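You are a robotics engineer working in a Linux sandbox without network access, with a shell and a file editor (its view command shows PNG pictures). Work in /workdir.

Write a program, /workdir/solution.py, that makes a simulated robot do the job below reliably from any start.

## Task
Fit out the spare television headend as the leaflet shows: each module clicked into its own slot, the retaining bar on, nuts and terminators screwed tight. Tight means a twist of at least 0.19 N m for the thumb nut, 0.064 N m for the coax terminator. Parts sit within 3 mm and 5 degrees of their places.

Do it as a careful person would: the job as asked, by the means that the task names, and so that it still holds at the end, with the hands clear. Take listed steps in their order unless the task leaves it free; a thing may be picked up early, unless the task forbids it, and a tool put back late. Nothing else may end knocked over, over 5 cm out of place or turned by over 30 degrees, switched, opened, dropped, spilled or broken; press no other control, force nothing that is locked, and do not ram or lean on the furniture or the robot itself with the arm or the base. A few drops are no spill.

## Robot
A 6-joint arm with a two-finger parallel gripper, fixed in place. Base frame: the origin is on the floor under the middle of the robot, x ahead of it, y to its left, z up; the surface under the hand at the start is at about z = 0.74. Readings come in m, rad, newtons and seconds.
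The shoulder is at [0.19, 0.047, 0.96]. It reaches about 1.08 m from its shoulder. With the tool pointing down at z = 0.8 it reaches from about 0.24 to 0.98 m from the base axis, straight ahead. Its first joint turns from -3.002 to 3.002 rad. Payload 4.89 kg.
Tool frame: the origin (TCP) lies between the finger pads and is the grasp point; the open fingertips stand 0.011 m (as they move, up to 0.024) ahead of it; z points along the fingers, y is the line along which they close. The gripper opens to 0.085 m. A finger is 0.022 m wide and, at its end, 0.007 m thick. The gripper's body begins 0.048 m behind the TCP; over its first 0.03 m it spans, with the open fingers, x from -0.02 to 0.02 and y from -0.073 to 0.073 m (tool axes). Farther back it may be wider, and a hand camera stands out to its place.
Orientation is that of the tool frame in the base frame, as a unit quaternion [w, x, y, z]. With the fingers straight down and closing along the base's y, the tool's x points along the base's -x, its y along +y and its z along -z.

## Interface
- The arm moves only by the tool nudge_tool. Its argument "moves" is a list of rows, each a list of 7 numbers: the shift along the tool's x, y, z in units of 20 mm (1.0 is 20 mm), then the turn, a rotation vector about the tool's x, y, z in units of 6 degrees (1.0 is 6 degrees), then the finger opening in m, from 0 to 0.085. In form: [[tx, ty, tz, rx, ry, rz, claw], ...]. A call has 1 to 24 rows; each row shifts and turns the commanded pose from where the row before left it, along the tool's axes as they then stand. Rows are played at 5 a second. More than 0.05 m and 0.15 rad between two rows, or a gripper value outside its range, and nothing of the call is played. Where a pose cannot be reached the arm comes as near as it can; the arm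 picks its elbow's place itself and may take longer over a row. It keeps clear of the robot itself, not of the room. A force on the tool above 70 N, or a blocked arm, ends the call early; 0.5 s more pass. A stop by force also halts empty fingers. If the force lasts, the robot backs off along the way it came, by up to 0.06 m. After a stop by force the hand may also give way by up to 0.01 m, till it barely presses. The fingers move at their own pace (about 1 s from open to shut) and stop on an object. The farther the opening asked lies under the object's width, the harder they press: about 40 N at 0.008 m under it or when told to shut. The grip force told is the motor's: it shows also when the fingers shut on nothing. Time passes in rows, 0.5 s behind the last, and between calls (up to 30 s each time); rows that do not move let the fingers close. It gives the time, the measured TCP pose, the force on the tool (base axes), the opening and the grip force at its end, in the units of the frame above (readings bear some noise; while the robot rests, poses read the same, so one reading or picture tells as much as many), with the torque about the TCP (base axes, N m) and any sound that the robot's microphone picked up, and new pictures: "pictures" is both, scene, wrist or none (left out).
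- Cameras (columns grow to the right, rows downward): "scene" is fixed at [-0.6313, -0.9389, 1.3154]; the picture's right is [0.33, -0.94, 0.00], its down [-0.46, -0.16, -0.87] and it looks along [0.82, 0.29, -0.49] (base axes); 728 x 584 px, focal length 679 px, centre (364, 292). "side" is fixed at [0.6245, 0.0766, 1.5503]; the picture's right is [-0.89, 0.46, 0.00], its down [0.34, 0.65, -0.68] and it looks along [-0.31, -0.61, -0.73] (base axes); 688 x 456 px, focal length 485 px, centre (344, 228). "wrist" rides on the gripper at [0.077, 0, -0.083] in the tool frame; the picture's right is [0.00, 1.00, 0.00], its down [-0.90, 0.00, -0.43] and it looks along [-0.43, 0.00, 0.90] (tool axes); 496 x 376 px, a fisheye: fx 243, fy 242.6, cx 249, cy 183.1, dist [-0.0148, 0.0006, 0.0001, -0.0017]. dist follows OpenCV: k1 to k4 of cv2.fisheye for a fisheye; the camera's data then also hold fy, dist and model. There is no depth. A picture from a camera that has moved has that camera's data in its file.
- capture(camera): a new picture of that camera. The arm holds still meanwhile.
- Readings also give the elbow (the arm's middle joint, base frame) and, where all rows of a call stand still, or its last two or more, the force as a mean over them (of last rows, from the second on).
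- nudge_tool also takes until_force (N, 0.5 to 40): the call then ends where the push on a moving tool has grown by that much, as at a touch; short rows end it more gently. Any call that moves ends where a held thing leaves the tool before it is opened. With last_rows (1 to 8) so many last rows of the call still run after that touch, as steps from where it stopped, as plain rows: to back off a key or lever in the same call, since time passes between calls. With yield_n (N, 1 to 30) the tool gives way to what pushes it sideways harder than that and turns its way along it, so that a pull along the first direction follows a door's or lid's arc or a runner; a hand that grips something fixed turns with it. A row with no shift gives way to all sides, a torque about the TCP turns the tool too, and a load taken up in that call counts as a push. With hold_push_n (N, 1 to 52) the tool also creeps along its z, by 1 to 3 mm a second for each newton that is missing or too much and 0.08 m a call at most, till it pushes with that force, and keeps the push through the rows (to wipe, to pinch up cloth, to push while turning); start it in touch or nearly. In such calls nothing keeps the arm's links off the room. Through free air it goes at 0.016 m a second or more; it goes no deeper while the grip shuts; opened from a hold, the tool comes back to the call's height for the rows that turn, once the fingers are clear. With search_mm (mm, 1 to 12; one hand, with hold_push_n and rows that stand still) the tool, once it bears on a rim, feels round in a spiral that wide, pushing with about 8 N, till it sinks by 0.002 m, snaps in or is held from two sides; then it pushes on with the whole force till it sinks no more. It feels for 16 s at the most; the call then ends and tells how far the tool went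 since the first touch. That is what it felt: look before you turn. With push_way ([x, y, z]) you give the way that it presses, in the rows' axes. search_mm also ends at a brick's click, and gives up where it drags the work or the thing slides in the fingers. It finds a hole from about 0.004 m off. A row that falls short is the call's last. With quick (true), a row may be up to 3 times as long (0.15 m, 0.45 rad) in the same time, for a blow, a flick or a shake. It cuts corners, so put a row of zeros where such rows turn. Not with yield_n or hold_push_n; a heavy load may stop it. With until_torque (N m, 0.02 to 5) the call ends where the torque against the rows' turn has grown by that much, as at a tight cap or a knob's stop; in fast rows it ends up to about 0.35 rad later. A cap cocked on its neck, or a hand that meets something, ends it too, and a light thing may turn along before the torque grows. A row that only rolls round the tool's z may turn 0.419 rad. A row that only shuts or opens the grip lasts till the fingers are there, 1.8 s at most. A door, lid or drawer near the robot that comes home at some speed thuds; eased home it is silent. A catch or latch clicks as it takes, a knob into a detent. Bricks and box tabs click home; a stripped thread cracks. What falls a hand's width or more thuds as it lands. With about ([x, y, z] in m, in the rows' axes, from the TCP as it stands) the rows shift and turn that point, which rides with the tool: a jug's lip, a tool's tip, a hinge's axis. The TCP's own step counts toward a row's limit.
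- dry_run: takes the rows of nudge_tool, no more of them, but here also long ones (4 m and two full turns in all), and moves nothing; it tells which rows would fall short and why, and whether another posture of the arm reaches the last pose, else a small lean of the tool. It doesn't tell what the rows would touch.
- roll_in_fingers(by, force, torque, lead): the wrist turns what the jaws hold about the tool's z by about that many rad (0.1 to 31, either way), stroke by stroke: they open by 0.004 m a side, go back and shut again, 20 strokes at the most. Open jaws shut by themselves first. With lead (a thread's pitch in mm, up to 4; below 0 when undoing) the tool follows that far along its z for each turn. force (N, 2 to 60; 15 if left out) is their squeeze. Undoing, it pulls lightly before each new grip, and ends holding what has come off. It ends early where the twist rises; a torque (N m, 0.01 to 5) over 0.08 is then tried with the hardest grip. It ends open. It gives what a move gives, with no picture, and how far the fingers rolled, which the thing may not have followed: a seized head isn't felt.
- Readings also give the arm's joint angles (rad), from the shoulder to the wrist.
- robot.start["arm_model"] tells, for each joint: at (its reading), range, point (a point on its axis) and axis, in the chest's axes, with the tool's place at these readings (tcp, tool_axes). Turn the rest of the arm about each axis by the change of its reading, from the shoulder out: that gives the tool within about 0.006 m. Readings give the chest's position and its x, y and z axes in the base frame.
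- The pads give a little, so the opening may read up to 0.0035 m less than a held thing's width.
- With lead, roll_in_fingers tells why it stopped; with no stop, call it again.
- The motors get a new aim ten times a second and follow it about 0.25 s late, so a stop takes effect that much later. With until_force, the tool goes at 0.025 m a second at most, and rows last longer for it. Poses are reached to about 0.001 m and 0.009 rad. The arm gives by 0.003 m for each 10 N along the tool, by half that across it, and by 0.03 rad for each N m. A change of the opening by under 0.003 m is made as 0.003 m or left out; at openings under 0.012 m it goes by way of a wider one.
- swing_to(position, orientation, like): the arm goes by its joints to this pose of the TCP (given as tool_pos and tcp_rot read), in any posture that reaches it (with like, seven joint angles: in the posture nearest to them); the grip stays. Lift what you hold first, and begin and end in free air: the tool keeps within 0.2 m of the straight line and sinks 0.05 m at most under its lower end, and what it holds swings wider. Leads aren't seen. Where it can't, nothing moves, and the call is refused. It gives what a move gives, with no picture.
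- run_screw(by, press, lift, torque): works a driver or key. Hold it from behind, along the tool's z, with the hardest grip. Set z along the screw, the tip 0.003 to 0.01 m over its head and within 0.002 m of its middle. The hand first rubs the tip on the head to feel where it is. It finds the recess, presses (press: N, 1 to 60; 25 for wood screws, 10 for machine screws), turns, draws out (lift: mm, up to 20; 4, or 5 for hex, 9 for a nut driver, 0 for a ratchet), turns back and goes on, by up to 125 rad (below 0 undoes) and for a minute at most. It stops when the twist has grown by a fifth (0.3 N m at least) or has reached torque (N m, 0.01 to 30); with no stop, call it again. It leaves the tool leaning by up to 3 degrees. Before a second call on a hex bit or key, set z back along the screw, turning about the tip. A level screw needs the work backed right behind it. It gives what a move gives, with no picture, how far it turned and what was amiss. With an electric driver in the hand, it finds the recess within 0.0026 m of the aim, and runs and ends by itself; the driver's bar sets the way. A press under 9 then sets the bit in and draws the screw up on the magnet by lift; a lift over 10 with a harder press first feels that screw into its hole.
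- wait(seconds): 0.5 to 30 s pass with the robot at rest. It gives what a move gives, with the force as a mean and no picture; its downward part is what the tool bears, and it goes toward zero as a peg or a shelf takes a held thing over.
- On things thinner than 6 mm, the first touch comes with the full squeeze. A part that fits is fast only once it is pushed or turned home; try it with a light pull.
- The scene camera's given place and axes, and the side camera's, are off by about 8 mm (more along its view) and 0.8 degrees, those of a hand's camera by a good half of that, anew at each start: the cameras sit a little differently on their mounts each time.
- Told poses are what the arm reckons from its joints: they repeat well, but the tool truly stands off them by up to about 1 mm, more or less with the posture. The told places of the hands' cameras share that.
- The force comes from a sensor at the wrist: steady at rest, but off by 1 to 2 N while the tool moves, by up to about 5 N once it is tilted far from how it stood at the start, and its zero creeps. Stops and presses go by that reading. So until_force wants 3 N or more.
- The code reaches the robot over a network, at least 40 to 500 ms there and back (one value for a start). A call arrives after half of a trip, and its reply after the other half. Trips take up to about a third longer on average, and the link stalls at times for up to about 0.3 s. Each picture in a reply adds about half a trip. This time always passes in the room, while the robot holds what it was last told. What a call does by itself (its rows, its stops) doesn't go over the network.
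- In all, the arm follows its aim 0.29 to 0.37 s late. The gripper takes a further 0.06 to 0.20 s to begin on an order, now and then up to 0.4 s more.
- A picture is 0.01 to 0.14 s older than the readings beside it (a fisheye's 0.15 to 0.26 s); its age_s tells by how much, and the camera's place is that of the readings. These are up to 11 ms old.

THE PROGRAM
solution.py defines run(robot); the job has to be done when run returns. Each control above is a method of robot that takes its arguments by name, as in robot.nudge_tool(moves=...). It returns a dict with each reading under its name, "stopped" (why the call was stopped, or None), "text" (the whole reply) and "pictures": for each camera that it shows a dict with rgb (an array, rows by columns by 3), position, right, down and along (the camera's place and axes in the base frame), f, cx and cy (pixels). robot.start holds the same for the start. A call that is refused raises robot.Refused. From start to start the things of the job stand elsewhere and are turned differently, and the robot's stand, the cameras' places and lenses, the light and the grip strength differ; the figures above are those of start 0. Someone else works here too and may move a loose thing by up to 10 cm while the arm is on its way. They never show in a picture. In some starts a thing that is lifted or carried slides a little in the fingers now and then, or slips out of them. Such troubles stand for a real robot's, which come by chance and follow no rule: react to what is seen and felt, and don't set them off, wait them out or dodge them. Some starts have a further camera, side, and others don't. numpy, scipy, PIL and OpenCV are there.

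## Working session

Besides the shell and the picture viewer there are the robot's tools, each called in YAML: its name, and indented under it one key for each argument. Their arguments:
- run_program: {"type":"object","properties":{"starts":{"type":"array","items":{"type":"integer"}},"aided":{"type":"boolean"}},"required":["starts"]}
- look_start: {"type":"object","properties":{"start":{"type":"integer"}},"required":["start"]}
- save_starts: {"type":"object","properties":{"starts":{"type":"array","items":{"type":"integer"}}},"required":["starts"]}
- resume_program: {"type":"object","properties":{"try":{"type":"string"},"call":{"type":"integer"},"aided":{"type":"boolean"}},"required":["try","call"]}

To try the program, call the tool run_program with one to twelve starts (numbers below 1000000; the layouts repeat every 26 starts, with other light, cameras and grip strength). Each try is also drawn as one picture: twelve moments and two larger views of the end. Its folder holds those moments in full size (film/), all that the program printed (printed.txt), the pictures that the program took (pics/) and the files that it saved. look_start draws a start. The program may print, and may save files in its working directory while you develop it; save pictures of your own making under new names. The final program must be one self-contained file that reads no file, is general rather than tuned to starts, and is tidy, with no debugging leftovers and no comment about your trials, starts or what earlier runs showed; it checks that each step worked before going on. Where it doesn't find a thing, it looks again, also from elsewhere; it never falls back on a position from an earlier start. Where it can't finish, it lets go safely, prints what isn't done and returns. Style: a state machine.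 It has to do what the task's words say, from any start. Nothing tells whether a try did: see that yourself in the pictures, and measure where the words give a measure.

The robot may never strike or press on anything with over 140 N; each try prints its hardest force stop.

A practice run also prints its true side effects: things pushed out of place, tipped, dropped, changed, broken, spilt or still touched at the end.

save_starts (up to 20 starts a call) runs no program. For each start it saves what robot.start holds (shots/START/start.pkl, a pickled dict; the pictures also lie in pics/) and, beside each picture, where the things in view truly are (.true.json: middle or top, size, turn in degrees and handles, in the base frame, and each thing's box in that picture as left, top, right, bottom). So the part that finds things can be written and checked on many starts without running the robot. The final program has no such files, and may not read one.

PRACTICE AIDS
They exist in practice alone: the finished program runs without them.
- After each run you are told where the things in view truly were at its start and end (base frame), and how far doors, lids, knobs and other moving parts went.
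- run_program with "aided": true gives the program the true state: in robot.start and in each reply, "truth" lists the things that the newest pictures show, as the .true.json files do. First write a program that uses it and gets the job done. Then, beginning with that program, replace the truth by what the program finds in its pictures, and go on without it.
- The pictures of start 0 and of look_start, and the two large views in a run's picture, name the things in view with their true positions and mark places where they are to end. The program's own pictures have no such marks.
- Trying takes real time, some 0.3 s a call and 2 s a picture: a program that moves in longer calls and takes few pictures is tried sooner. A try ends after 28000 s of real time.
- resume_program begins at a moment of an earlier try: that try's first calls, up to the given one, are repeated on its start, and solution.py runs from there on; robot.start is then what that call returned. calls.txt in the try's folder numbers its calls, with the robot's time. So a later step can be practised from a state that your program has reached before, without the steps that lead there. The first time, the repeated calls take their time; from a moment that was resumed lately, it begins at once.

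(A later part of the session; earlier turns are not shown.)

```bash
cd /workdir; cat src/f4_scene.py
```

```text
from f3_search import *  # BUILD-DROP


# --------------------------------------------------------------------------------------------
# What is known of the table and the things on it
# --------------------------------------------------------------------------------------------
class Thing:
    """A part has a `seat` in the chassis's frame; up to `proud` over that it is on its way in, and `hover` over it clear."""

    def __init__(self, name, kind, seat=None, proud=0.03, hover=0.117, thread=None):
        self.name, self.kind, self.shape = name, kind, kind.shape
        self.seat, self.proud, self.hover, self.thread = seat, proud, hover, thread
        self.is_module = seat is not None and len(kind.shape.grooves) > 0
        self.pose = None  # while it is unknown, or in the hand
        self.done = False
        self.setbacks = self.moves = 0

    @property
    def centre(self):
        return apply(self.pose, self.shape.centre)


Thread = collections.namedtuple("Thread", "pitch torque top")  # mm, N m, and the height of the stud or port in mm


def parts_list():
    """The parts in the leaflet's order."""
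    def at(x, y=0, z=PLATE):
        return shift(x * MM, y * MM, z * MM)

    def card(colour, x):
        return Thing(f"{colour} card", module_kind(22, "light" if colour == "white" else colour, (IN_POCKET - BODY - 8) * MM), at(x))

    nut = cap_kind(Shape(cylinder(25, (5, 17), bevel=0.7), cylinder(14, (0, 5.5))), "dark", [UP, -UP, X])
    terminator = cap_kind(Shape(cylinder(14.5, (0, 20), bevel=1.1)), "brass", [UP, -UP, X])
    return [Thing("power module", module_kind(44, "light"), at(-136)),
            card("orange", -99), card("blue", -73), card("white", -47), card("green", -21), card("purple", 5), card("yellow", 31),
            Thing("blank filler", module_kind(22, "dark", plug=False), at(57)),
            Thing("fan module", module_kind(34, "teal"), at(89)),
            Thing("retaining bar", bar_kind(), at(np.mean(STUDS), STUD_Y, WASHER_TOP + BAR_HEIGHT / 2), 0.007, 0.036),
            *[Thing(f"{side} thumb nut", nut, at(x, STUD_Y, WASHER_TOP + BAR_HEIGHT), 0.011, 0.022, Thread(1.0, 0.25, STUD_TOP))
              for side, x in zip(("left", "right"), STUDS)],
            *[Thing(f"{side} terminator", terminator, at(PORT_X, y, 95), 0.011, 0.022, Thread(0.8, 0.09, PORT_TOP))
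              for side, y in zip(("front", "rear"), PORTS)]]


Fit = collections.namedtuple("Fit", "merit pose")  # the merit runs from 0 to 1
SURE, FAIR = 0.72, 0.55
HOLE = 0.5  # the contrast, as a logarithm, that tells a cap's hole from its closed end


def best_fit(*fits):
    return max(fits, key=lambda fit: fit.merit)


class Scene:
    def __init__(self):
        half_turn = [rot_z(np.pi)]
        self.table = 0.74
        self.chassis = Thing("chassis", Kind(chassis_shape(), "red frame", twins=half_turn))
        self.easel = Thing("leaflet", Kind(easel_shape(), "light"))
        self.card_stand = Thing("card stand", Kind(Shape(box(180, 220, (0, 36))), "wood", turns=half_turn))
        self.module_stand = Thing("module stand", Kind(Shape(box(131, 110, (0, 36))), "wood", turns=half_turn))
        self.holders = [self.chassis, self.card_stand, self.module_stand]
        self.parts = parts_list()
        self.things = [*self.holders, self.easel, *self.parts]
        self.rim = np.zeros((0, 3))  # the lines that bound the table top
        self.floor = self.bare = None  # a grid over the table, and the distance of each of its points from clutter or an edge
        self.limits = [(Shape(box(3000, 3000, (0, 275))), shift(z=self.table))]  # what the arm stays out of, besides the things
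        self.clutter = []
        self.rng = np.random.default_rng(0)

    def placed(self, *without):
        return [(thing.shape, thing.pose) for thing in self.things if thing.pose is not None and thing not in without]

    def space(self, kinematics, *without):
        clutter = [(shape, T) for shape, T in self.clutter
                   if all(part.pose is None or np.linalg.norm((part.centre - T[:3, 3])[:2]) > part.shape.radius + 0.03 for part in self.parts)]
        return Space(kinematics, self.table, self.placed(*without) + self.limits + clutter)

    def seat(self, part):
        return self.chassis.pose @ part.seat

    def put_chassis(self, T):
        self.chassis.pose = T
        for part in self.parts:
            if part.done:
                part.pose = self.seat(part)

    # ---- finding things ----

    def sighting(self, thing, view):
        others = [other for other in self.things if other is not thing and other.pose is not None]
        alike = [(other.shape, other.pose) for other in others if other.kind.colour == thing.kind.colour]
        return Sighting(view, thing.kind.colour, self.placed(thing), alike)

    def views_of(self, thing, point, views, count=5):
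        """The views that show the surroundings of a point best."""
        points = point + 0.5 * (thing.shape.bounds - thing.shape.centre) * (1, 1, 0)
        shown = [np.mean(view.sees(points) & (sight(view.eye, points, self.placed(thing), 0) > 0.95)) for view in views]
        worth = [share / (0.2 + np.linalg.norm(view.eye - point)) for share, view in zip(shown, views)]
        return [views[i] for i in np.argsort(worth)[::-1][:count] if shown[i] > 0.2]

    def sunk(self, thing, T, *without):
        """How deep a thing would reach into the table or into others."""
        points = apply(T, thing.kind.facets[0])
        room = Solids(self.placed(thing, *without) + [(PEDESTAL, np.eye(4))]).room(np.column_stack([points, 0 * points[:, 0]]))
        return -min(room, points[:, 2].min() - self.table)

    def refine(self, thing, poses, sightings, spread=(4, 4, 0.4, 0.3, 0.3, 4), loyalty=0.0):
        """Fits the edges, from the likeliest of the poses and of their twins, which have to be better by `loyalty`."""
        kind, views, given = thing.kind, [s.view for s in sightings], len(poses)
        poses = np.array([*poses, *[kind.flipped(T, turn) for T in poses for turn in kind.twins if loyalty < 1]])
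        handicap = loyalty * (np.arange(len(poses)) >= given)
        scores = rating(kind, sightings, poses) * (1 - 2 * handicap)
        fits = []
        for i in kind.unlike(poses, scores, 3, 0.1 * kind.girth):
            if scores[i] >= 0.8 * scores.max():
                T, support = fit_edges(thing.shape, poses[i], views, self.placed(thing), spread, reaches=(5, 3, 2, 1.5, 1.2))
                if thing.seat is not None and self.sunk(thing, T, *(self.holders if T[2, 2] > 0.9 else ())) > 4.5 * MM:
                    support /= 2
                fits.append(Fit(np.sqrt(support * likeness(kind, sightings, [T])[0]) - handicap[i], T))
        return best_fit(*fits)

    def find(self, thing, views, floor, tossed=False):
        """Seeks a thing over a floor grid; a `tossed` one also on top of other things."""
        kind, rng, centre = thing.kind, self.rng, thing.shape.centre
        sightings = {view: self.sighting(thing, view) for view in views}
        heights = np.arange(0.008, 0.18, 0.012) if tossed else np.unique([round(apply(T, centre)[2], 3) for T in kind.found_as])
        best = Fit(0.0, None)
        on_table = np.all(floor[..., :2] @ self.rim[:, :2].T + self.rim[:, 2] < 0.04 - kind.girth / 2, axis=-1)
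        for cloud, odds in itertools.islice(patches_of_colour(kind, list(sightings.values()), floor, heights, on_table), 4):
            near = [sightings[view] for view in self.views_of(thing, odds @ cloud, views)]
            if len(near) < 2:
                continue
            count = 110 * int(kind.shape.radius / kind.girth + 3)
            centres = rng.choice(cloud, count, p=odds) + rng.normal(size=(count, 3)) * CELL / 2
            rests = np.array(kind.found_as)[rng.integers(len(kind.found_as), size=count)]
            seeds = nudged(rests, centre, centres * (1, 1, 0) + self.table * UP, rng.uniform(-np.pi, np.pi, (count, 1)) * UP)
            poses = climb(kind, near, seeds, SLIDING, rng)
            best = best_fit(best, self.refine(thing, poses, near))
            if best.merit < SURE and thing.seat is not None:
                turns = rng.normal(size=(count, 3)) * rng.random((count, 1)) ** 2
                tumbled = nudged(seeds, centre, centres - seeds[:, :3] @ np.r_[centre, 1], turns)
                fit = self.refine(thing, climb(kind, near, np.vstack([poses, tumbled]), TUMBLING, rng), near, (4, 4, 4, 5, 5, 5))
                best = best_fit(best, Fit(fit.merit - 0.04, fit.pose))
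            if best.merit > (FAIR if thing.seat is None else 0.65):
                break
        trace_fit("find", thing, best, views, self)  # BUILD-DROP
        return best

    def seek(self, thing, views, floor, least=FAIR, tossed=False):
        """Tells whether the thing was found, and notes its pose if so."""
        fit = self.find(thing, views, floor, tossed)
        if fit.merit > least:
            thing.pose = fit.pose
        return fit.merit > least

    def seek_near(self, part, views, spot):
        """The same for a part that was lost over a spot: it may have fallen into its seat."""
        if np.linalg.norm((self.seat(part)[:2, 3] - spot[:2])) < 0.04:
            seats = [shift(z=rise) @ self.seat(part) for rise in (0.002, 0.007)]
            fit = self.refine(part, seats, [self.sighting(part, view) for view in views], (1, 1, 3, 1, 1, 1))
            trace_fit("at seat", part, fit, views, self)  # BUILD-DROP
            if fit.merit > 0.6:
                part.pose = fit.pose
                return True
        return self.seek(part, views, grid(shift(*spot), 0.25, 0.25), tossed=True)

    def refresh(self, spot, views, without):
        """Measures again the loose things around a spot, or all of them."""
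        for thing in [self.card_stand, self.module_stand, *self.parts]:
            if thing is not without and thing.pose is not None and not thing.done:
                near = self.views_of(thing, thing.centre, views, 3)
                if len(near) > 1 and (spot is None or np.linalg.norm((thing.centre - spot)[:2]) < 0.12 + thing.shape.radius):
                    self.follow(thing, near)

    def is_placed(self, part):
        """Tells whether a part stands in its slot, on the studs or on its thread, home or not."""
        seat = self.seat(part)
        rise = np.clip((part.centre - apply(seat, part.shape.centre))[2], 0, part.proud)
        return part.kind.differ(shift(z=-rise) @ part.pose, seat) < 4.5 * MM

    def follow(self, thing, views):
        """Measures a thing where it was, or else seeks it near by. Tells whether it was found."""
        spread = (4, 4, 1.5, 2, 2, 4) if thing.seat is not None else (4, 4, 0.4, 0.3, 0.3, 4)
        fit = self.refine(thing, [thing.pose], [self.sighting(thing, view) for view in views], spread, 0.06 * thing.is_module)
        trace_fit("follow", thing, fit, views, self)  # BUILD-DROP
        if fit.merit < SURE:
            reach = 0.12 + thing.shape.radius
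            other = self.find(thing, views, grid(shift(*thing.centre[:2], self.table), reach, reach), tossed=thing.setbacks > 0)
            fit = best_fit(fit, Fit(other.merit - 0.03, other.pose))
        if fit.merit > FAIR:
            thing.pose = fit.pose
        return fit.merit > FAIR

    def in_stand(self, part):
        return part.name.endswith("card") and not part.done and part.pose is not None and part.pose[2, 2] > 0.9 and not self.is_placed(part)

    def find_cards(self, views):
        """Tells the cards in the stand's pockets apart by the colour of their tops. They all face one way."""
        cards = [part for part in self.parts if part.name.endswith("card") and part.pose is None]
        pockets = [self.card_stand.pose @ shift(x * MM, y * MM, IN_POCKET * MM) for x, y in POCKETS]
        top = np.array([(0, y, FLANGE) for y in (-40, -30, -20, 37)] + [(0, y, HANDLE_TOP) for y in (-3, 0, 3)]) * MM
        for card in cards:
            shares = glow([Sighting(view, card.kind.colour) for view in views], np.array([apply(T, top) for T in pockets])).mean(axis=1)
            card.pose = pockets[shares.argmax()] if shares.max() > 0.3 else None
        sightings = {card: [self.sighting(card, view) for view in views] for card in cards if card.pose is not None}
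        ways = [[self.refine(card, [card.pose @ rot_z(turn)], sightings[card], loyalty=1) for card in sightings] for turn in (0, np.pi)]
        note("  ways", [[round(float(fit.merit), 2) for fit in fits] for fits in ways])  # BUILD-DROP
        for card, fit in zip(sightings, max(ways, key=lambda fits: sum(fit.merit for fit in fits))):
            trace_fit("pocket", card, fit, views, self)  # BUILD-DROP
            card.pose = fit.pose if fit.merit > 0.45 else None
        self.follow(self.card_stand, views)

    def square_up(self, views, mount_spread=None):
        """Fits the chassis by the rim of its red, and tells its ends apart: the plate is closed at the end of the ports."""
        level = shift(*self.chassis.pose[:2, 3], self.table) @ rot_z(yaw_of(self.chassis.pose))
        T, _ = fit_edges(self.chassis.shape, level, views, [], (20, 20, 0.01, 0.01, 0.01, 5), reaches=(25, 16, 10, 6, 4),
                         mount_spread=mount_spread, edges=red_rim)
        plate = np.array([(x, y, PLATE) for x in (115, 122, 129) for y in (-20, 0, 20)]) * MM
        sightings = [Sighting(view, "red") for view in views]
        self.put_chassis(max(T, T @ rot_z(np.pi), key=lambda T: glow(sightings, apply(T, plate)).mean()))

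    def calibrate(self, views, height_spread):
        """Fits the chassis, the table's height and the camera's seat on the hand together. Tells whether that worked."""
        chassis = self.chassis
        level = shift(z=self.table - chassis.pose[2, 3]) @ chassis.pose
        T, support = fit_edges(chassis.shape, level, views, [], (10, 10, height_spread, 0.01, 0.01, 3),
                               reaches=(5, 4, 3, 3, 2, 2, 1.5, 1.2), mount_spread=(4, 4, 4, 1, 1, 1))
        trace_fit("calibrate", chassis, Fit(support, T), views, self)  # BUILD-DROP
        if support > 0.66:
            self.put_chassis(T)
            self.table = T[2, 3]
        else:
            views[0].camera.correction = np.eye(4)
        return support > 0.66

    def sight_chassis(self, view, load):
        """The chassis's pose as one close view shows it, past the placed shapes of the load; None if it is not there."""
        chassis, others = self.chassis, self.placed(self.chassis) + load
        if len(outline_in(view, chassis.shape, chassis.pose, others)[0]) < 60:
            return chassis.pose
        T, support = fit_edges(chassis.shape, chassis.pose, [view], others, (1, 1, 0.1, 0.01, 0.01, 0.3), reaches=(4, 3, 2, 1.5, 1.2))
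        trace_fit("sight", chassis, Fit(support, T), [view], self)  # BUILD-DROP
        return T if support > 0.55 and chassis.kind.differ(T, chassis.pose) < 3 * MM else None

    def polish(self, part, views):
        """Fits a part's pose once more; one that rests may only slide and turn on its support."""
        level = part.kind.settled(part.pose, self.table)
        T, spread = (part.pose, (2, 2, 1, 1, 1, 2)) if level is None else (level, (2, 2, 0.02, 0.02, 0.02, 2))
        part.pose = fit_edges(part.shape, T, views, self.placed(part), spread, reaches=(2.5, 2, 1.5, 1.2))[0]
        trace_fit("polish" if level is None else "level", part, Fit(1, part.pose), views, self)  # BUILD-DROP

    def confirm(self, part, view):
        """Tells whether one view shows the part where it is thought to be."""
        T, support = fit_edges(part.shape, part.pose, [view], self.placed(part), (2, 2, 0.5, 0.5, 0.5, 2), reaches=(5, 3, 2, 1.5))
        fit = Fit(np.sqrt(support * likeness(part.kind, [self.sighting(part, view)], [T])[0]), T)
        trace_fit("confirm", part, fit, [view], self)  # BUILD-DROP
        return fit.merit > 0.45 and part.kind.differ(T, part.pose) < 6 * MM

    def hole_contrast(self, cap, T, views):
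        """How much darker than its rim the middle of the end at the origin of T looks; None if no view shows it."""
        angles = np.arange(12) * 30 * DEG
        ring = np.column_stack([np.cos(angles), np.sin(angles), 0 * angles])
        hole, rim = apply(T, MM * ring), apply(T, ring * 5.8 * MM)
        contrasts = []
        for view in views:
            if -T[:3, 2] @ unit(view.eye - T[:3, 3]) > 0.45 and view.sees(rim).all() and sight(view.eye, hole, self.placed(cap), 0).min() > 0.98:
                bright = view.tones[..., 0]
                contrasts.append(np.median(sample(bright, view.project(rim))) - np.median(sample(bright, view.project(hole))))
        return np.mean(contrasts) if contrasts else None

    def orient(self, cap, views):
        """Tells the open end of a nut or terminator by its dark hole. Tells whether either end was seen."""
        flipped = cap.kind.flipped(cap.pose, cap.kind.twins[0])
        here, there = self.hole_contrast(cap, cap.pose, views), self.hole_contrast(cap, flipped, views)
        note(f"  hole {here} {there}")  # BUILD-DROP
        if (HOLE if here is None else here) < (HOLE if there is None else there):
            cap.pose = flipped
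        return here is not None or there is not None

    def in_fingers(self, part, view, expected):
        """The pose of a held part in the tool's frame, measured in one view; it may have slid and swung between the pads."""
        kind, pads = part.kind, view.tool @ shift(z=finger_reach(view.opening) - 0.01)
        start = inv(pads) @ view.tool @ expected
        swings = [0] + [way * angle for angle in (3, 6, 9, 12, 16, 20, 25, 30, 35, 40, 46, 52, 60, 70) for way in (-1, 1)]
        slips = np.array(list(itertools.product(swings, (0, -3, 3, -6, 6, -9, 9), (0, -3, 3, 6, 9))))
        seeds = np.array([pads @ pose((x * MM, 0, z * MM), (0, swing * DEG, 0)) @ start for swing, x, z in slips])
        odds = 1 - 0.003 * np.abs(slips[:, 0]) - 0.008 * np.hypot(slips[:, 1], slips[:, 2])
        scores = odds * rating(kind, [Sighting(view, kind.colour)], seeds)
        fits = []
        for i in [0, *kind.unlike(seeds, scores, 10, 4 * MM)]:
            T, support = fit_edges(part.shape, seeds[i], [view], [], (2, 0.4, 2, 0.3, 2, 0.3), view.tool, reaches=(5, 3, 2, 1.5))
            slide, swing = gap(inv(pads) @ T @ inv(start), np.eye(4))
            odds = np.exp((0.4 if kind.round else 0.08) * (i == 0) - 20 * slide - 0.06 * swing)
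            extent = len(np.unique(outline_in(view, part.shape, T, [])[1] // 8, axis=0))
            fits.append((support * odds * extent ** 0.25, Fit(support, T)))
        fit = max(fits, key=lambda pair: pair[0])[1]
        trace_fit("held", part, fit, [view], self, expected=view.tool @ expected)  # BUILD-DROP
        return inv(view.tool) @ fit.pose if fit.merit > 0.35 else expected

    # ---- the table top ----

    def map_table(self, views):
        """Finds the table's far edge and the leaflet, by where the table shows bare."""
        plane = self.chassis.pose
        self.floor = grid(plane, 0.85, 0.6)
        shown = [sample(view.shows("table") * view.open, view.project(self.floor)) for view in views]
        bare = cv2.morphologyEx(np.uint8(np.max(shown, axis=0) > 0.6), cv2.MORPH_OPEN, np.ones((3, 3), np.uint8))
        _, labels, sizes, _ = cv2.connectedComponentsWithStats(bare)
        top = np.argwhere(labels == 1 + sizes[1:, cv2.CC_STAT_AREA].argmax())[:, ::-1].astype(np.int32)
        self.top = cv2.fillConvexPoly(np.zeros_like(bare), cv2.convexHull(top), 1) > 0
        self.rim = ConvexHull(self.floor[self.top][:, :2]).equations
        far = apply(inv(plane), self.floor[self.top])[:, 1].max() / MM
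        self.limits = [(Shape(box(4000, (far, far + 900), (0, 1500))), plane), (Shape(box(3000, 3000, (0, 125))), plane)]

        half = self.easel.shape.high[0]
        inner = [(x, y, 0) for x in np.linspace(-1, 1, 15) * (half - 0.008) for y in (0.008, 0.03, 0.08)]
        outer = [(x, y, 0) for x in np.linspace(-half, half, 15) for y in (-0.008, -0.03)]
        outer += [(side * (half + x), y, 0) for side in (-1, 1) for x in (0.008, 0.03) for y in (0.01, 0.04, 0.07)]
        blurred = cv2.GaussianBlur(np.float32(bare), (0, 0), 1)
        best = Fit(0.0, None)
        for turn in np.arange(-60, 61, 2) * DEG:
            kernel = np.zeros((121, 121), np.float32)
            for points, sign in ((inner, -1), (outer, 1)):
                x, y, _ = np.round(apply(rot_z(turn), points) / CELL).astype(int).T + 60
                kernel[y, x] = sign / len(points)
            match = cv2.filter2D(blurred, -1, kernel, borderType=cv2.BORDER_CONSTANT) * self.top
            peak = np.unravel_index(match.argmax(), match.shape)
            best = best_fit(best, Fit(match[peak], shift(*self.floor[peak]) @ rot_z(yaw_of(plane) + turn)))
        trace_fit("footprint", self.easel, best, views, self)  # BUILD-DROP
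        if best.merit > FAIR:
            self.easel.pose = fit_edges(self.easel.shape, best.pose, views, self.placed(self.easel), (4, 4, 0.4, 0.1, 0.1, 1))[0]

    def map_clutter(self, views):
        """Marks what stands on the table besides the known things."""
        sightings = [Sighting(view, "table", self.placed()) for view in views]
        seen, bare = np.sum([s.at(apply(s.back, self.floor + 2 * MM * UP)) for s in sightings], axis=0)
        clutter = cv2.morphologyEx(np.uint8((seen > 0.5) & (bare < 0.3) & self.top), cv2.MORPH_OPEN, np.ones((5, 5), np.uint8))
        self.bare = CELL * cv2.distanceTransform(np.uint8(self.top & (clutter == 0)), cv2.DIST_L2, 3)
        self.limits, self.clutter = self.limits[:1], []
        for outline in cv2.findContours(clutter, cv2.RETR_EXTERNAL, cv2.CHAIN_APPROX_SIMPLE)[0]:
            middle, size, angle = cv2.minAreaRect(self.floor[outline[:, 0, 1], outline[:, 0, 0], :2].astype(np.float32))
            if min(size) > 0.035:
                self.clutter.append((Shape(box(size[0] / MM + 10, size[1] / MM + 10, (0, 130))), shift(*middle, self.table) @ rot_z(angle * DEG)))
```

```bash
cd /workdir; cat src/f1_edges.py src/f2_kinds.py src/f3_search.py
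```

```text
from e_view import *  # BUILD-DROP


# --------------------------------------------------------------------------------------------
# Fine poses, from a shape's edges
# --------------------------------------------------------------------------------------------
def sight(eye, points, placed, grow):
    """The share of the way from the eye to each point that is free of the placed shapes."""
    share = np.ones(len(points))
    rays = unit(points - eye)
    for shape, T in placed:
        back = inv(T)
        for prism in shape.prisms:
            offset = apply(T, prism.middle[:3, 3]) - eye
            along = np.maximum(rays @ offset, 0)
            near = offset @ offset - along ** 2 < (np.linalg.norm(prism.half) + grow) ** 2
            if near.any():
                share[near] = np.minimum(share[near], prism.entry(apply(back, eye), apply(back, points[near]), grow))
    return share


def outline_in(view, shape, T, others):
    """The points of the shape's edges that the view shows: in its own frame, as pixels, their normals, and which are grooves."""
    eye = apply(inv(T), view.eye)
    pixel = np.linalg.norm(eye - shape.centre) / view.camera.focal[0]
    points, along, _, _ = shape.edge_points(eye, *shape.outline(eye, 3 * pixel))
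    grooves = shape.grooves[np.sum(unit(eye - shape.grooves[:, 0]) * shape.grooves[:, 2], axis=1) > pixel / (1.7 * MM)]
    grooves = grooves[sight(eye, grooves[:, 0] + MM * grooves[:, 2], [(shape, np.eye(4))], MM / 2) == 1]
    dark = np.repeat([False, True], [len(points), len(grooves)])
    points, along = np.vstack([points, grooves[:, 0]]), np.vstack([along, grooves[:, 1]])
    world = apply(T, points)
    pixels = view.project(world)
    tangent = view.project(apply(T, points + along * pixel)) - pixels
    keep = view.sees(world) & (np.linalg.norm(tangent, axis=1) > 0.2)
    keep &= np.all((pixels > 4) & (pixels < view.camera.size - 5), axis=1)
    keep[keep] = sight(view.eye, world[keep] + 2 * MM * unit(view.eye - world[keep]), others, 0.5 * MM) == 1
    return points[keep], pixels[keep], unit(tangent[keep]) @ [[0, 1], [-1, 0]], dark[keep]


def nearest_edges(view, pixels, normals, dark, reach):
    """How far along each normal the picture has an edge, or a dark line, and how clear that is, from 0 to 1."""
    if len(pixels) == 0:
        return np.zeros(0), np.zeros(0)
    steps = np.arange(-reach - 2.5, reach + 2.51, 0.25)
    lines = pixels[:, None] + steps[:, None] * normals[:, None]
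    beside = (normals @ [[0, 1], [-1, 0]])[:, None]
    profile = sample(view.rgb, np.array([lines - beside, lines, lines + beside]), cv2.INTER_CUBIC).mean(axis=0)
    slope = np.linalg.norm(profile[:, 10:-6] - profile[:, 6:-10], axis=2)
    trough = np.sum(np.minimum(profile[:, 16:], profile[:, :-16]) - profile[:, 8:-8], axis=2) * 0.7
    slope = cv2.GaussianBlur(np.where(dark[:, None], trough, slope), (7, 1), 1.5)
    before, at, after, steps = slope[:, :-2], slope[:, 1:-1], slope[:, 2:], steps[9:-9]
    merit = np.where((at >= before) & (at > after), at * np.exp(-0.85 * (steps / reach) ** 2), 0)
    best = np.arange(len(pixels)), merit.argmax(axis=1)
    a, b, c = before[best], at[best], after[best]
    offset = steps[best[1]] + 0.125 * (a - c) / np.minimum(a - 2 * b + c, -1e-6)
    return np.clip(offset, -reach, reach), np.where(merit[best] > 0, np.clip((b - 5) / 15, 0, 1), 0)


def red_rim(view, pixels, normals, _, reach):
    """The same for the outermost of the pixels and the rim of the chassis's red, which no other edge is mistaken for."""
    if len(pixels) < 3:
        return np.zeros(len(pixels)), np.zeros(len(pixels))
    hull = cv2.convexHull(np.float32(pixels))
    outermost = np.array([cv2.pointPolygonTest(hull, pixel, True) < 1 for pixel in pixels.tolist()])
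    lines = pixels[:, None] + np.linspace(-reach, reach, 41)[:, None] * normals[:, None]
    red = sample(view.shows("red frame"), lines)
    drop = red[:, 0] - red[:, -1]
    return np.sign(drop) * (2 * red.mean(axis=1) - 1) * reach, outermost * np.abs(drop) * sample(view.open, lines).min(axis=1)


def fit_edges(shape, T, views, others, spread, axes=None, reaches=(3, 2, 1.5, 1.2), mount_spread=None, edges=nearest_edges):
    """Moves a pose until the shape's edges lie on those of the pictures.

    `spread` is how far the pose may plausibly shift (mm) and turn (degrees) along the frame `axes`.
    With `mount_spread` the camera's seat on the tool is corrected too.
    Returns the pose and the share of the edges that were found in place.
    """
    camera = views[0].camera
    axes = shift(*apply(T, shape.centre)) if axes is None else axes
    local, seat = inv(axes) @ T, camera.correction
    scale = np.array(list(spread) + list(mount_spread or [])) * np.resize([MM] * 3 + [DEG] * 3, 12 if mount_spread else 6)

    def poses(x):
        d = x * scale
        return axes @ pose(d[:3], d[3:6]) @ local, seat @ pose(d[6:9], d[9:]) if mount_spread else seat

    x, support = np.zeros(len(scale)), 0.0
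    for reach in reaches:
        T, camera.correction = poses(x)
        seen = [(view, *outline_in(view, shape, T, others)) for view in views]
        offset, clear = map(np.concatenate, zip(*[edges(view, *outline, reach) for view, _, *outline in seen]))
        if len(offset) < 8:
            return T, 0.0

        def moved(x):
            T, correction = poses(x)
            return np.concatenate([np.sum((camera.project(apply(inv(view.told @ correction) @ T, points)) - pixels) * normals, axis=1)
                                   for view, points, pixels, normals, _ in seen])

        J = np.column_stack([moved(x + 1e-3 * e) / 1e-3 for e in np.eye(len(x))])
        step = np.zeros(len(x))
        for _ in range(8):
            weight = clear / (1 + ((J @ step - offset) / (0.3 * reach)) ** 2) / reach
            step = np.linalg.solve(J.T @ (J * weight[:, None]) + np.eye(len(x)), J.T @ (weight * offset) - x)
        x = x + step
        support = np.mean(np.minimum(1, 3 * clear) * (np.abs(J @ step - offset) < 0.8))
    T, camera.correction = poses(x)
    return T, support
from f1_edges import *  # BUILD-DROP


# --------------------------------------------------------------------------------------------
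# Kinds of things: how they look, how they rest and how the hand may hold them
# --------------------------------------------------------------------------------------------
class Grasp:
    """A hold on a part: where the fingertips close (mm), along which line, and which way they point."""

    def __init__(self, tip, closing, pointing, width, gape, cost, final):
        self.width, self.gape, self.cost, self.final = width * MM, gape * MM, cost, final
        self.tool = frame(np.array(tip) * MM, closing, pointing) @ shift(z=-finger_reach(self.width))


class Kind:
    """`ups` are the ways that point up when it rests; `turns` leave it as it was, `twins` only nearly so."""

    def __init__(self, shape, colour, ups=(UP,), turns=(), twins=(), grasps=(), height=0.0):
        self.shape, self.colour, self.grasps, self.twins = shape, colour, grasps, twins
        self.turns, self.round = np.array([np.eye(4), *turns]), turns is SPINS
        self.rests = [self.resting(up) for up in ups]
        self.found_as = [shift(z=height) @ self.resting(UP)] * bool(height) + self.rests
        self.girth = np.median(shape.high - shape.low)
        self.facets, self.creases, self.skin = shape.facets(140), shape.creases(110), shape.surface(0.012)
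        margin = max(min(0.4 * self.girth, 0.01), 0.12 * self.girth)
        self.halo = Shape(*[box(*(2 * (prism.half + margin) / MM), at=prism.middle) for prism in shape.prisms]).facets(140)

    def resting(self, up):
        axis = np.cross(up, UP)
        T = pose(rotvec=unit(axis if axis.any() else (1, 0, 0)) * np.arccos(unit(up)[2])) @ shift(*-self.shape.centre)
        return shift(z=-apply(T, self.shape.corners)[:, 2].min()) @ T

    def settled(self, T, table):
        """The pose of rest that a measured pose stands for; None if it leans or lies on something else."""
        if self.round and abs(T[2, 2]) < 0.7:
            T = T @ rot_z(np.arctan2(T[2, 1], T[2, 0]))
        for rest in self.found_as:
            level = shift(*apply(T, self.shape.centre)[:2], table) @ rot_z(yaw_of(T @ inv(rest))) @ rest
            if self.differ(level, T) < 4.5 * MM:
                return level
        return None

    def differ(self, poses, T):
        """How far the corners move from each pose to another, turns that change nothing aside."""
        marks = np.column_stack([self.shape.bounds * (UP if self.round else 1), np.ones(8)]).T
        turned = T @ self.turns[:1 if self.round else None] @ marks
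        return np.linalg.norm(np.asarray(poses)[..., None, :, :] @ marks - turned, axis=-2).max(axis=-1).min(axis=-1)

    def unlike(self, poses, scores, count, apart):
        """The numbers of the best poses that lie well apart."""
        left, best = np.argsort(-scores), []
        while len(left) and len(best) < count:
            best.append(left[0])
            left = left[self.differ(poses[left], poses[left[0]]) > apart]
        return best

    def fit_for_seat(self, held):
        """A cap can only be screwed on if it is held on the tool's axis."""
        return not self.round or (-held[2, 2] > np.cos(7 * DEG) and np.linalg.norm(apply(held, self.shape.centre)[:2]) < 4 * MM)

    def flipped(self, T, turn):
        return T @ shift(*self.shape.centre) @ turn @ shift(*-self.shape.centre)


def slant(axis, degrees):
    """The way of fingers that point down the part's z, their hand leaning toward an axis."""
    return -np.cos(degrees * DEG) * UP - np.sin(degrees * DEG) * np.array(axis, float)


X, Y = np.eye(3)[:2]
SPINS = [rot_z(k * 30 * DEG) for k in range(1, 12)]


def module_kind(thick, colour, height=0.0, plug=True):
    """A module is held by its handle, or, on its way to a better hold, by its body."""
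    grasps = []
    for way in (-1, 1):
        grasps.append(Grasp((0, HANDLE_Y, 7), way * Y, -UP, 36, 54, 0, True))
        for side in (-1, 1):
            for lean in (20, 35, 45, 55, 70, 90):
                tip = (-side * min(3, thick / 2 - 9.5), HANDLE_Y, 13.5 if lean < 80 else 17.5)
                grasps.append(Grasp(tip, way * Y, slant(side * X, lean), 36, 54, abs(lean - 45) / 60 + 0.2, lean < 60))
            for lean in (-40, -20, 0, 20, 40):
                depth = side * max(thick / 2 - 20, 5 + 11 * np.sin(abs(lean) * DEG) - thick / 2)
                grasps.append(Grasp((depth, 0, -34 - lean / 4), way * Y, slant(side * X, 90 - lean), BODY, 85, abs(lean) / 60 + 0.3, False))
            for lean in (-55, -40, -20):
                depth = side * max(thick / 2 - 20, 5 + 11 * np.sin(abs(lean) * DEG) - thick / 2)
                pointing = -side * np.cos(lean * DEG) * X - np.sin(lean * DEG) * Y
                grasps.append(Grasp((depth, -17, (FLANGE - BODY) / 2), way * UP, pointing, BODY + FLANGE, 85, abs(lean) / 60 + 0.8, False))
        for lean in (0, -20, 20, -40, 40):
            grasps.append(Grasp((0, HANDLE_Y, 11), way * X, slant(Y, lean), 12, 28, abs(lean) / 60 + 0.6, True))
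    return Kind(module_shape(thick, plug), colour, [(1, 0, 0.012), (-1, 0, 0.012)], twins=[rot_z(np.pi)], grasps=grasps, height=height)


def bar_kind():
    grasps = [Grasp((x, 0, -3.5 + 11 * np.sin(abs(lean) * DEG)), Y, slant(X, lean), 15, 34, abs(lean) / 40 + abs(x + 55) / 100, abs(x) < 60)
              for x in (-135, -95, -55, 0, 55, 95, 135) for lean in (0, -15, 15, -30, 30)]
    return Kind(Shape(box(319, 15, BAR_HEIGHT)), "light", turns=[rot_z(np.pi), rot_x(np.pi), rot_y(np.pi)], grasps=grasps)


def cap_kind(shape, colour, ups):
    """A nut or a terminator: its thread opens at the origin, toward -z."""
    width, height = round(2 * shape.high[0] / MM), shape.high[2] / MM
    grasps = [Grasp((0, 0, 4.5), Y, -UP, width, width + 18, 0, True)]
    for way in (-1, 1):
        for lean in (15, 30, 45, 60, 75, 90, 105, 120, 135, 150, 165, 180):
            low = 11 * np.sin(lean * DEG) + 2.5
            tip = (max(-4, 11 * abs(np.cos(lean * DEG)) + 2.5 - width / 2), 0, np.interp(lean, (89, 91), (low, height - low)))
            grasps.append(Grasp(tip, way * Y, slant(X, lean), width, width + 18, 0.2 + abs(lean % 90 - 45) / 200, False))
        for depth in (-3, 0, 3):
            grasps.append(Grasp((depth, 0, height / 2), way * UP, -X, height, height + 18, 0.6 + depth / 20, False))
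    return Kind(shape, colour, ups, SPINS, [rot_x(np.pi)], grasps)
from f2_kinds import *  # BUILD-DROP
from tracing import *  # BUILD-DROP


# --------------------------------------------------------------------------------------------
# Rough poses, from a kind's colour and silhouette
# --------------------------------------------------------------------------------------------
CELL = 0.005


def grid(T, half_x, half_y):
    """Points of the plane z = 0 of a frame, a cell apart."""
    x, y = np.meshgrid(np.arange(-half_x, half_x, CELL), np.arange(-half_y, half_y, CELL))
    return apply(T, np.dstack([x, y, 0 * x]))


class Sighting:
    """Where one view shows a colour, and how far it sees before known things, or `alike` coloured ones, bar the way."""

    def __init__(self, view, colour, others=(), alike=()):
        rays = view.camera.rays[1::3, 1::3]
        ends = apply(view.pose, 3 * rays.reshape(-1, 3))
        depth = 3 * sight(view.eye, ends, others, MM) * (sight(view.eye, ends, alike, 2.5 * MM) == 1)
        depth = cv2.resize(np.float32(depth).reshape(rays.shape[:2]), view.camera.size, interpolation=cv2.INTER_NEAREST)
        self.view, self.back = view, inv(view.pose)
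        self.layers = np.dstack([view.shows(colour), view.open, depth])

    def at(self, points):
        """For points in the camera's frame: whether the view sees them, and whether it sees the colour there."""
        colour, free, depth = np.moveaxis(sample(self.layers, self.view.camera.project(points)), -1, 0)
        seen = free * (np.einsum("...i,...i", points, points) < (depth + 4 * MM) ** 2)
        return seen, seen * colour

    def areas(self, poses, facets):
        """For each pose of a surface: the area of its silhouette, of what is in sight, and of the colour in that."""
        points, normals = (np.float32(part) for part in facets)
        poses = np.float32(self.back @ poses)
        turn, origin = poses[:, :3, :3], poses[:, None, :3, 3]
        placed = points @ turn.transpose(0, 2, 1) + origin
        facing = -(np.sum(points * normals, axis=1) + (origin @ turn)[:, 0] @ normals.T)
        area = np.maximum(facing, 0) / np.sqrt(np.einsum("...i,...i", placed, placed))
        return [np.sum(area * part, axis=1) for part in (1, *self.at(placed))]

    def edges(self, poses, creases):
        """For each pose of a shape: the length of its edges in sight, and of those that lie near the picture's."""
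        points, steps, faces = (np.float32(part) for part in creases[:3])
        poses = np.float32(self.back @ poses)
        turn, origin = poses[:, :3, :3], poses[:, None, :3, 3]
        placed = points @ turn.transpose(0, 2, 1) + origin
        front = sum(np.sum(points * normals, axis=1) + (origin @ turn)[:, 0] @ normals.T < 0 for normals in faces.transpose(1, 0, 2))
        camera = self.view.camera
        pixels = camera.project(placed)
        du, dv = np.moveaxis(camera.project(placed + steps @ turn.transpose(0, 2, 1)) - pixels, -1, 0)
        length = np.sqrt(du * du + dv * dv) * ((front == 1) | ((front == 2) & ~creases[3])) * self.at(placed)[0]
        pixels[..., 1] += np.round(np.arctan2(dv, du) / (30 * DEG)) % 6 * camera.size[1]
        near = 1 / (1 + sample(self.view.edge_distances, pixels) / np.float32(8))
        return length.sum(axis=1), np.sum(length * near, axis=1)


def glow(sightings, points):
    """The share of the views that see the colour at each point."""
    seen, coloured = sum((np.array(s.at(np.float32(apply(s.back, points)))) for s in sightings), np.zeros((2, *points.shape[:-1]), np.float32))
    return coloured / (seen + 0.3)


def likeness(kind, sightings, poses):
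    """For each pose: the overlap of the silhouette and the colour near it, as a share of their union."""
    poses = np.asarray(poses)
    whole, seen, inside = np.sum([s.areas(poses, kind.facets) for s in sightings], axis=0)
    around = np.sum([s.areas(poses, kind.halo)[2] for s in sightings], axis=0)
    return inside / (seen + np.maximum(around - inside, 0) + 0.15 * (whole - seen) + 1e-12)


def rating(kind, sightings, poses):
    seen, near = np.sum([s.edges(poses, kind.creases) for s in sightings], axis=0)
    return np.sqrt(likeness(kind, sightings, poses) + 0.05) * near / (seen + 10)


def nudged(poses, centre, shifts, turns):
    """The poses, each shifted and turned about its centre."""
    out = poses.copy()
    out[:, :3, :3] = Rotation.from_rotvec(turns).as_matrix() @ poses[:, :3, :3]
    out[:, :3, 3] += (poses - out)[:, :3, :3] @ centre + shifts
    return out


SLIDING, TUMBLING = (1, 1, 0, 0, 0, 1), (1, 1, 1, 1, 1, 1)


def climb(kind, sightings, seeds, freedom, rng):
    """Improves the likeliest seeds of each attitude by trial, with the given shifts and turns."""
    scores = np.concatenate([rating(kind, sightings, part) for part in np.array_split(seeds, len(seeds) // 200 + 1)])
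    step = np.repeat([0.2 * kind.girth, 0.25 * kind.girth / kind.shape.radius], 3) * freedom
    rounds = 3 * sum(freedom) + 1
    for scale, count in zip(np.geomspace(1, 0.08, rounds), np.linspace(20, 6, rounds).astype(int)):
        best = kind.unlike(seeds, scores, count, 0.4 * kind.girth)
        seeds, scores = seeds[best], scores[best]
        moves = rng.normal(size=(12 * len(best), 6)) * step * scale * (rng.random((12 * len(best), 6)) < 0.7)
        trials = nudged(np.repeat(seeds, 12, axis=0), kind.shape.centre, moves[:, :3], moves[:, 3:])
        rated = rating(kind, sightings, trials).reshape(-1, 12)
        better = rated.max(axis=1) > scores
        seeds[better] = trials[12 * np.arange(len(best)) + rated.argmax(axis=1)][better]
        scores[better] = rated.max(axis=1)[better]
    return seeds


def patches_of_colour(kind, sightings, floor, heights, allowed=True):
    """Yields the clouds of points over the floor grid that may hold a thing's centre, the likeliest first."""
    points = floor + np.reshape(heights, (-1, 1, 1, 1)) * UP
    layers = glow(sightings, points)
    size = kind.girth / CELL
    peaks = np.array([cv2.GaussianBlur(layer, (0, 0), 0.25 * size) - cv2.GaussianBlur(layer, (0, 0), 0.8 * size) for layer in layers]) * allowed
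    while peaks.max() > 0.06:
        peak = np.unravel_index(peaks.argmax(), peaks.shape)
        distance = np.linalg.norm(points[..., :2] - points[peak][:2], axis=-1)
        near = (distance < kind.shape.radius + CELL) & (layers > 0.5 * layers[distance < 0.5 * kind.girth].max())
        yield points[near], layers[near] ** 3 / np.sum(layers[near] ** 3)
        peaks[distance < kind.girth + CELL] = 0
```

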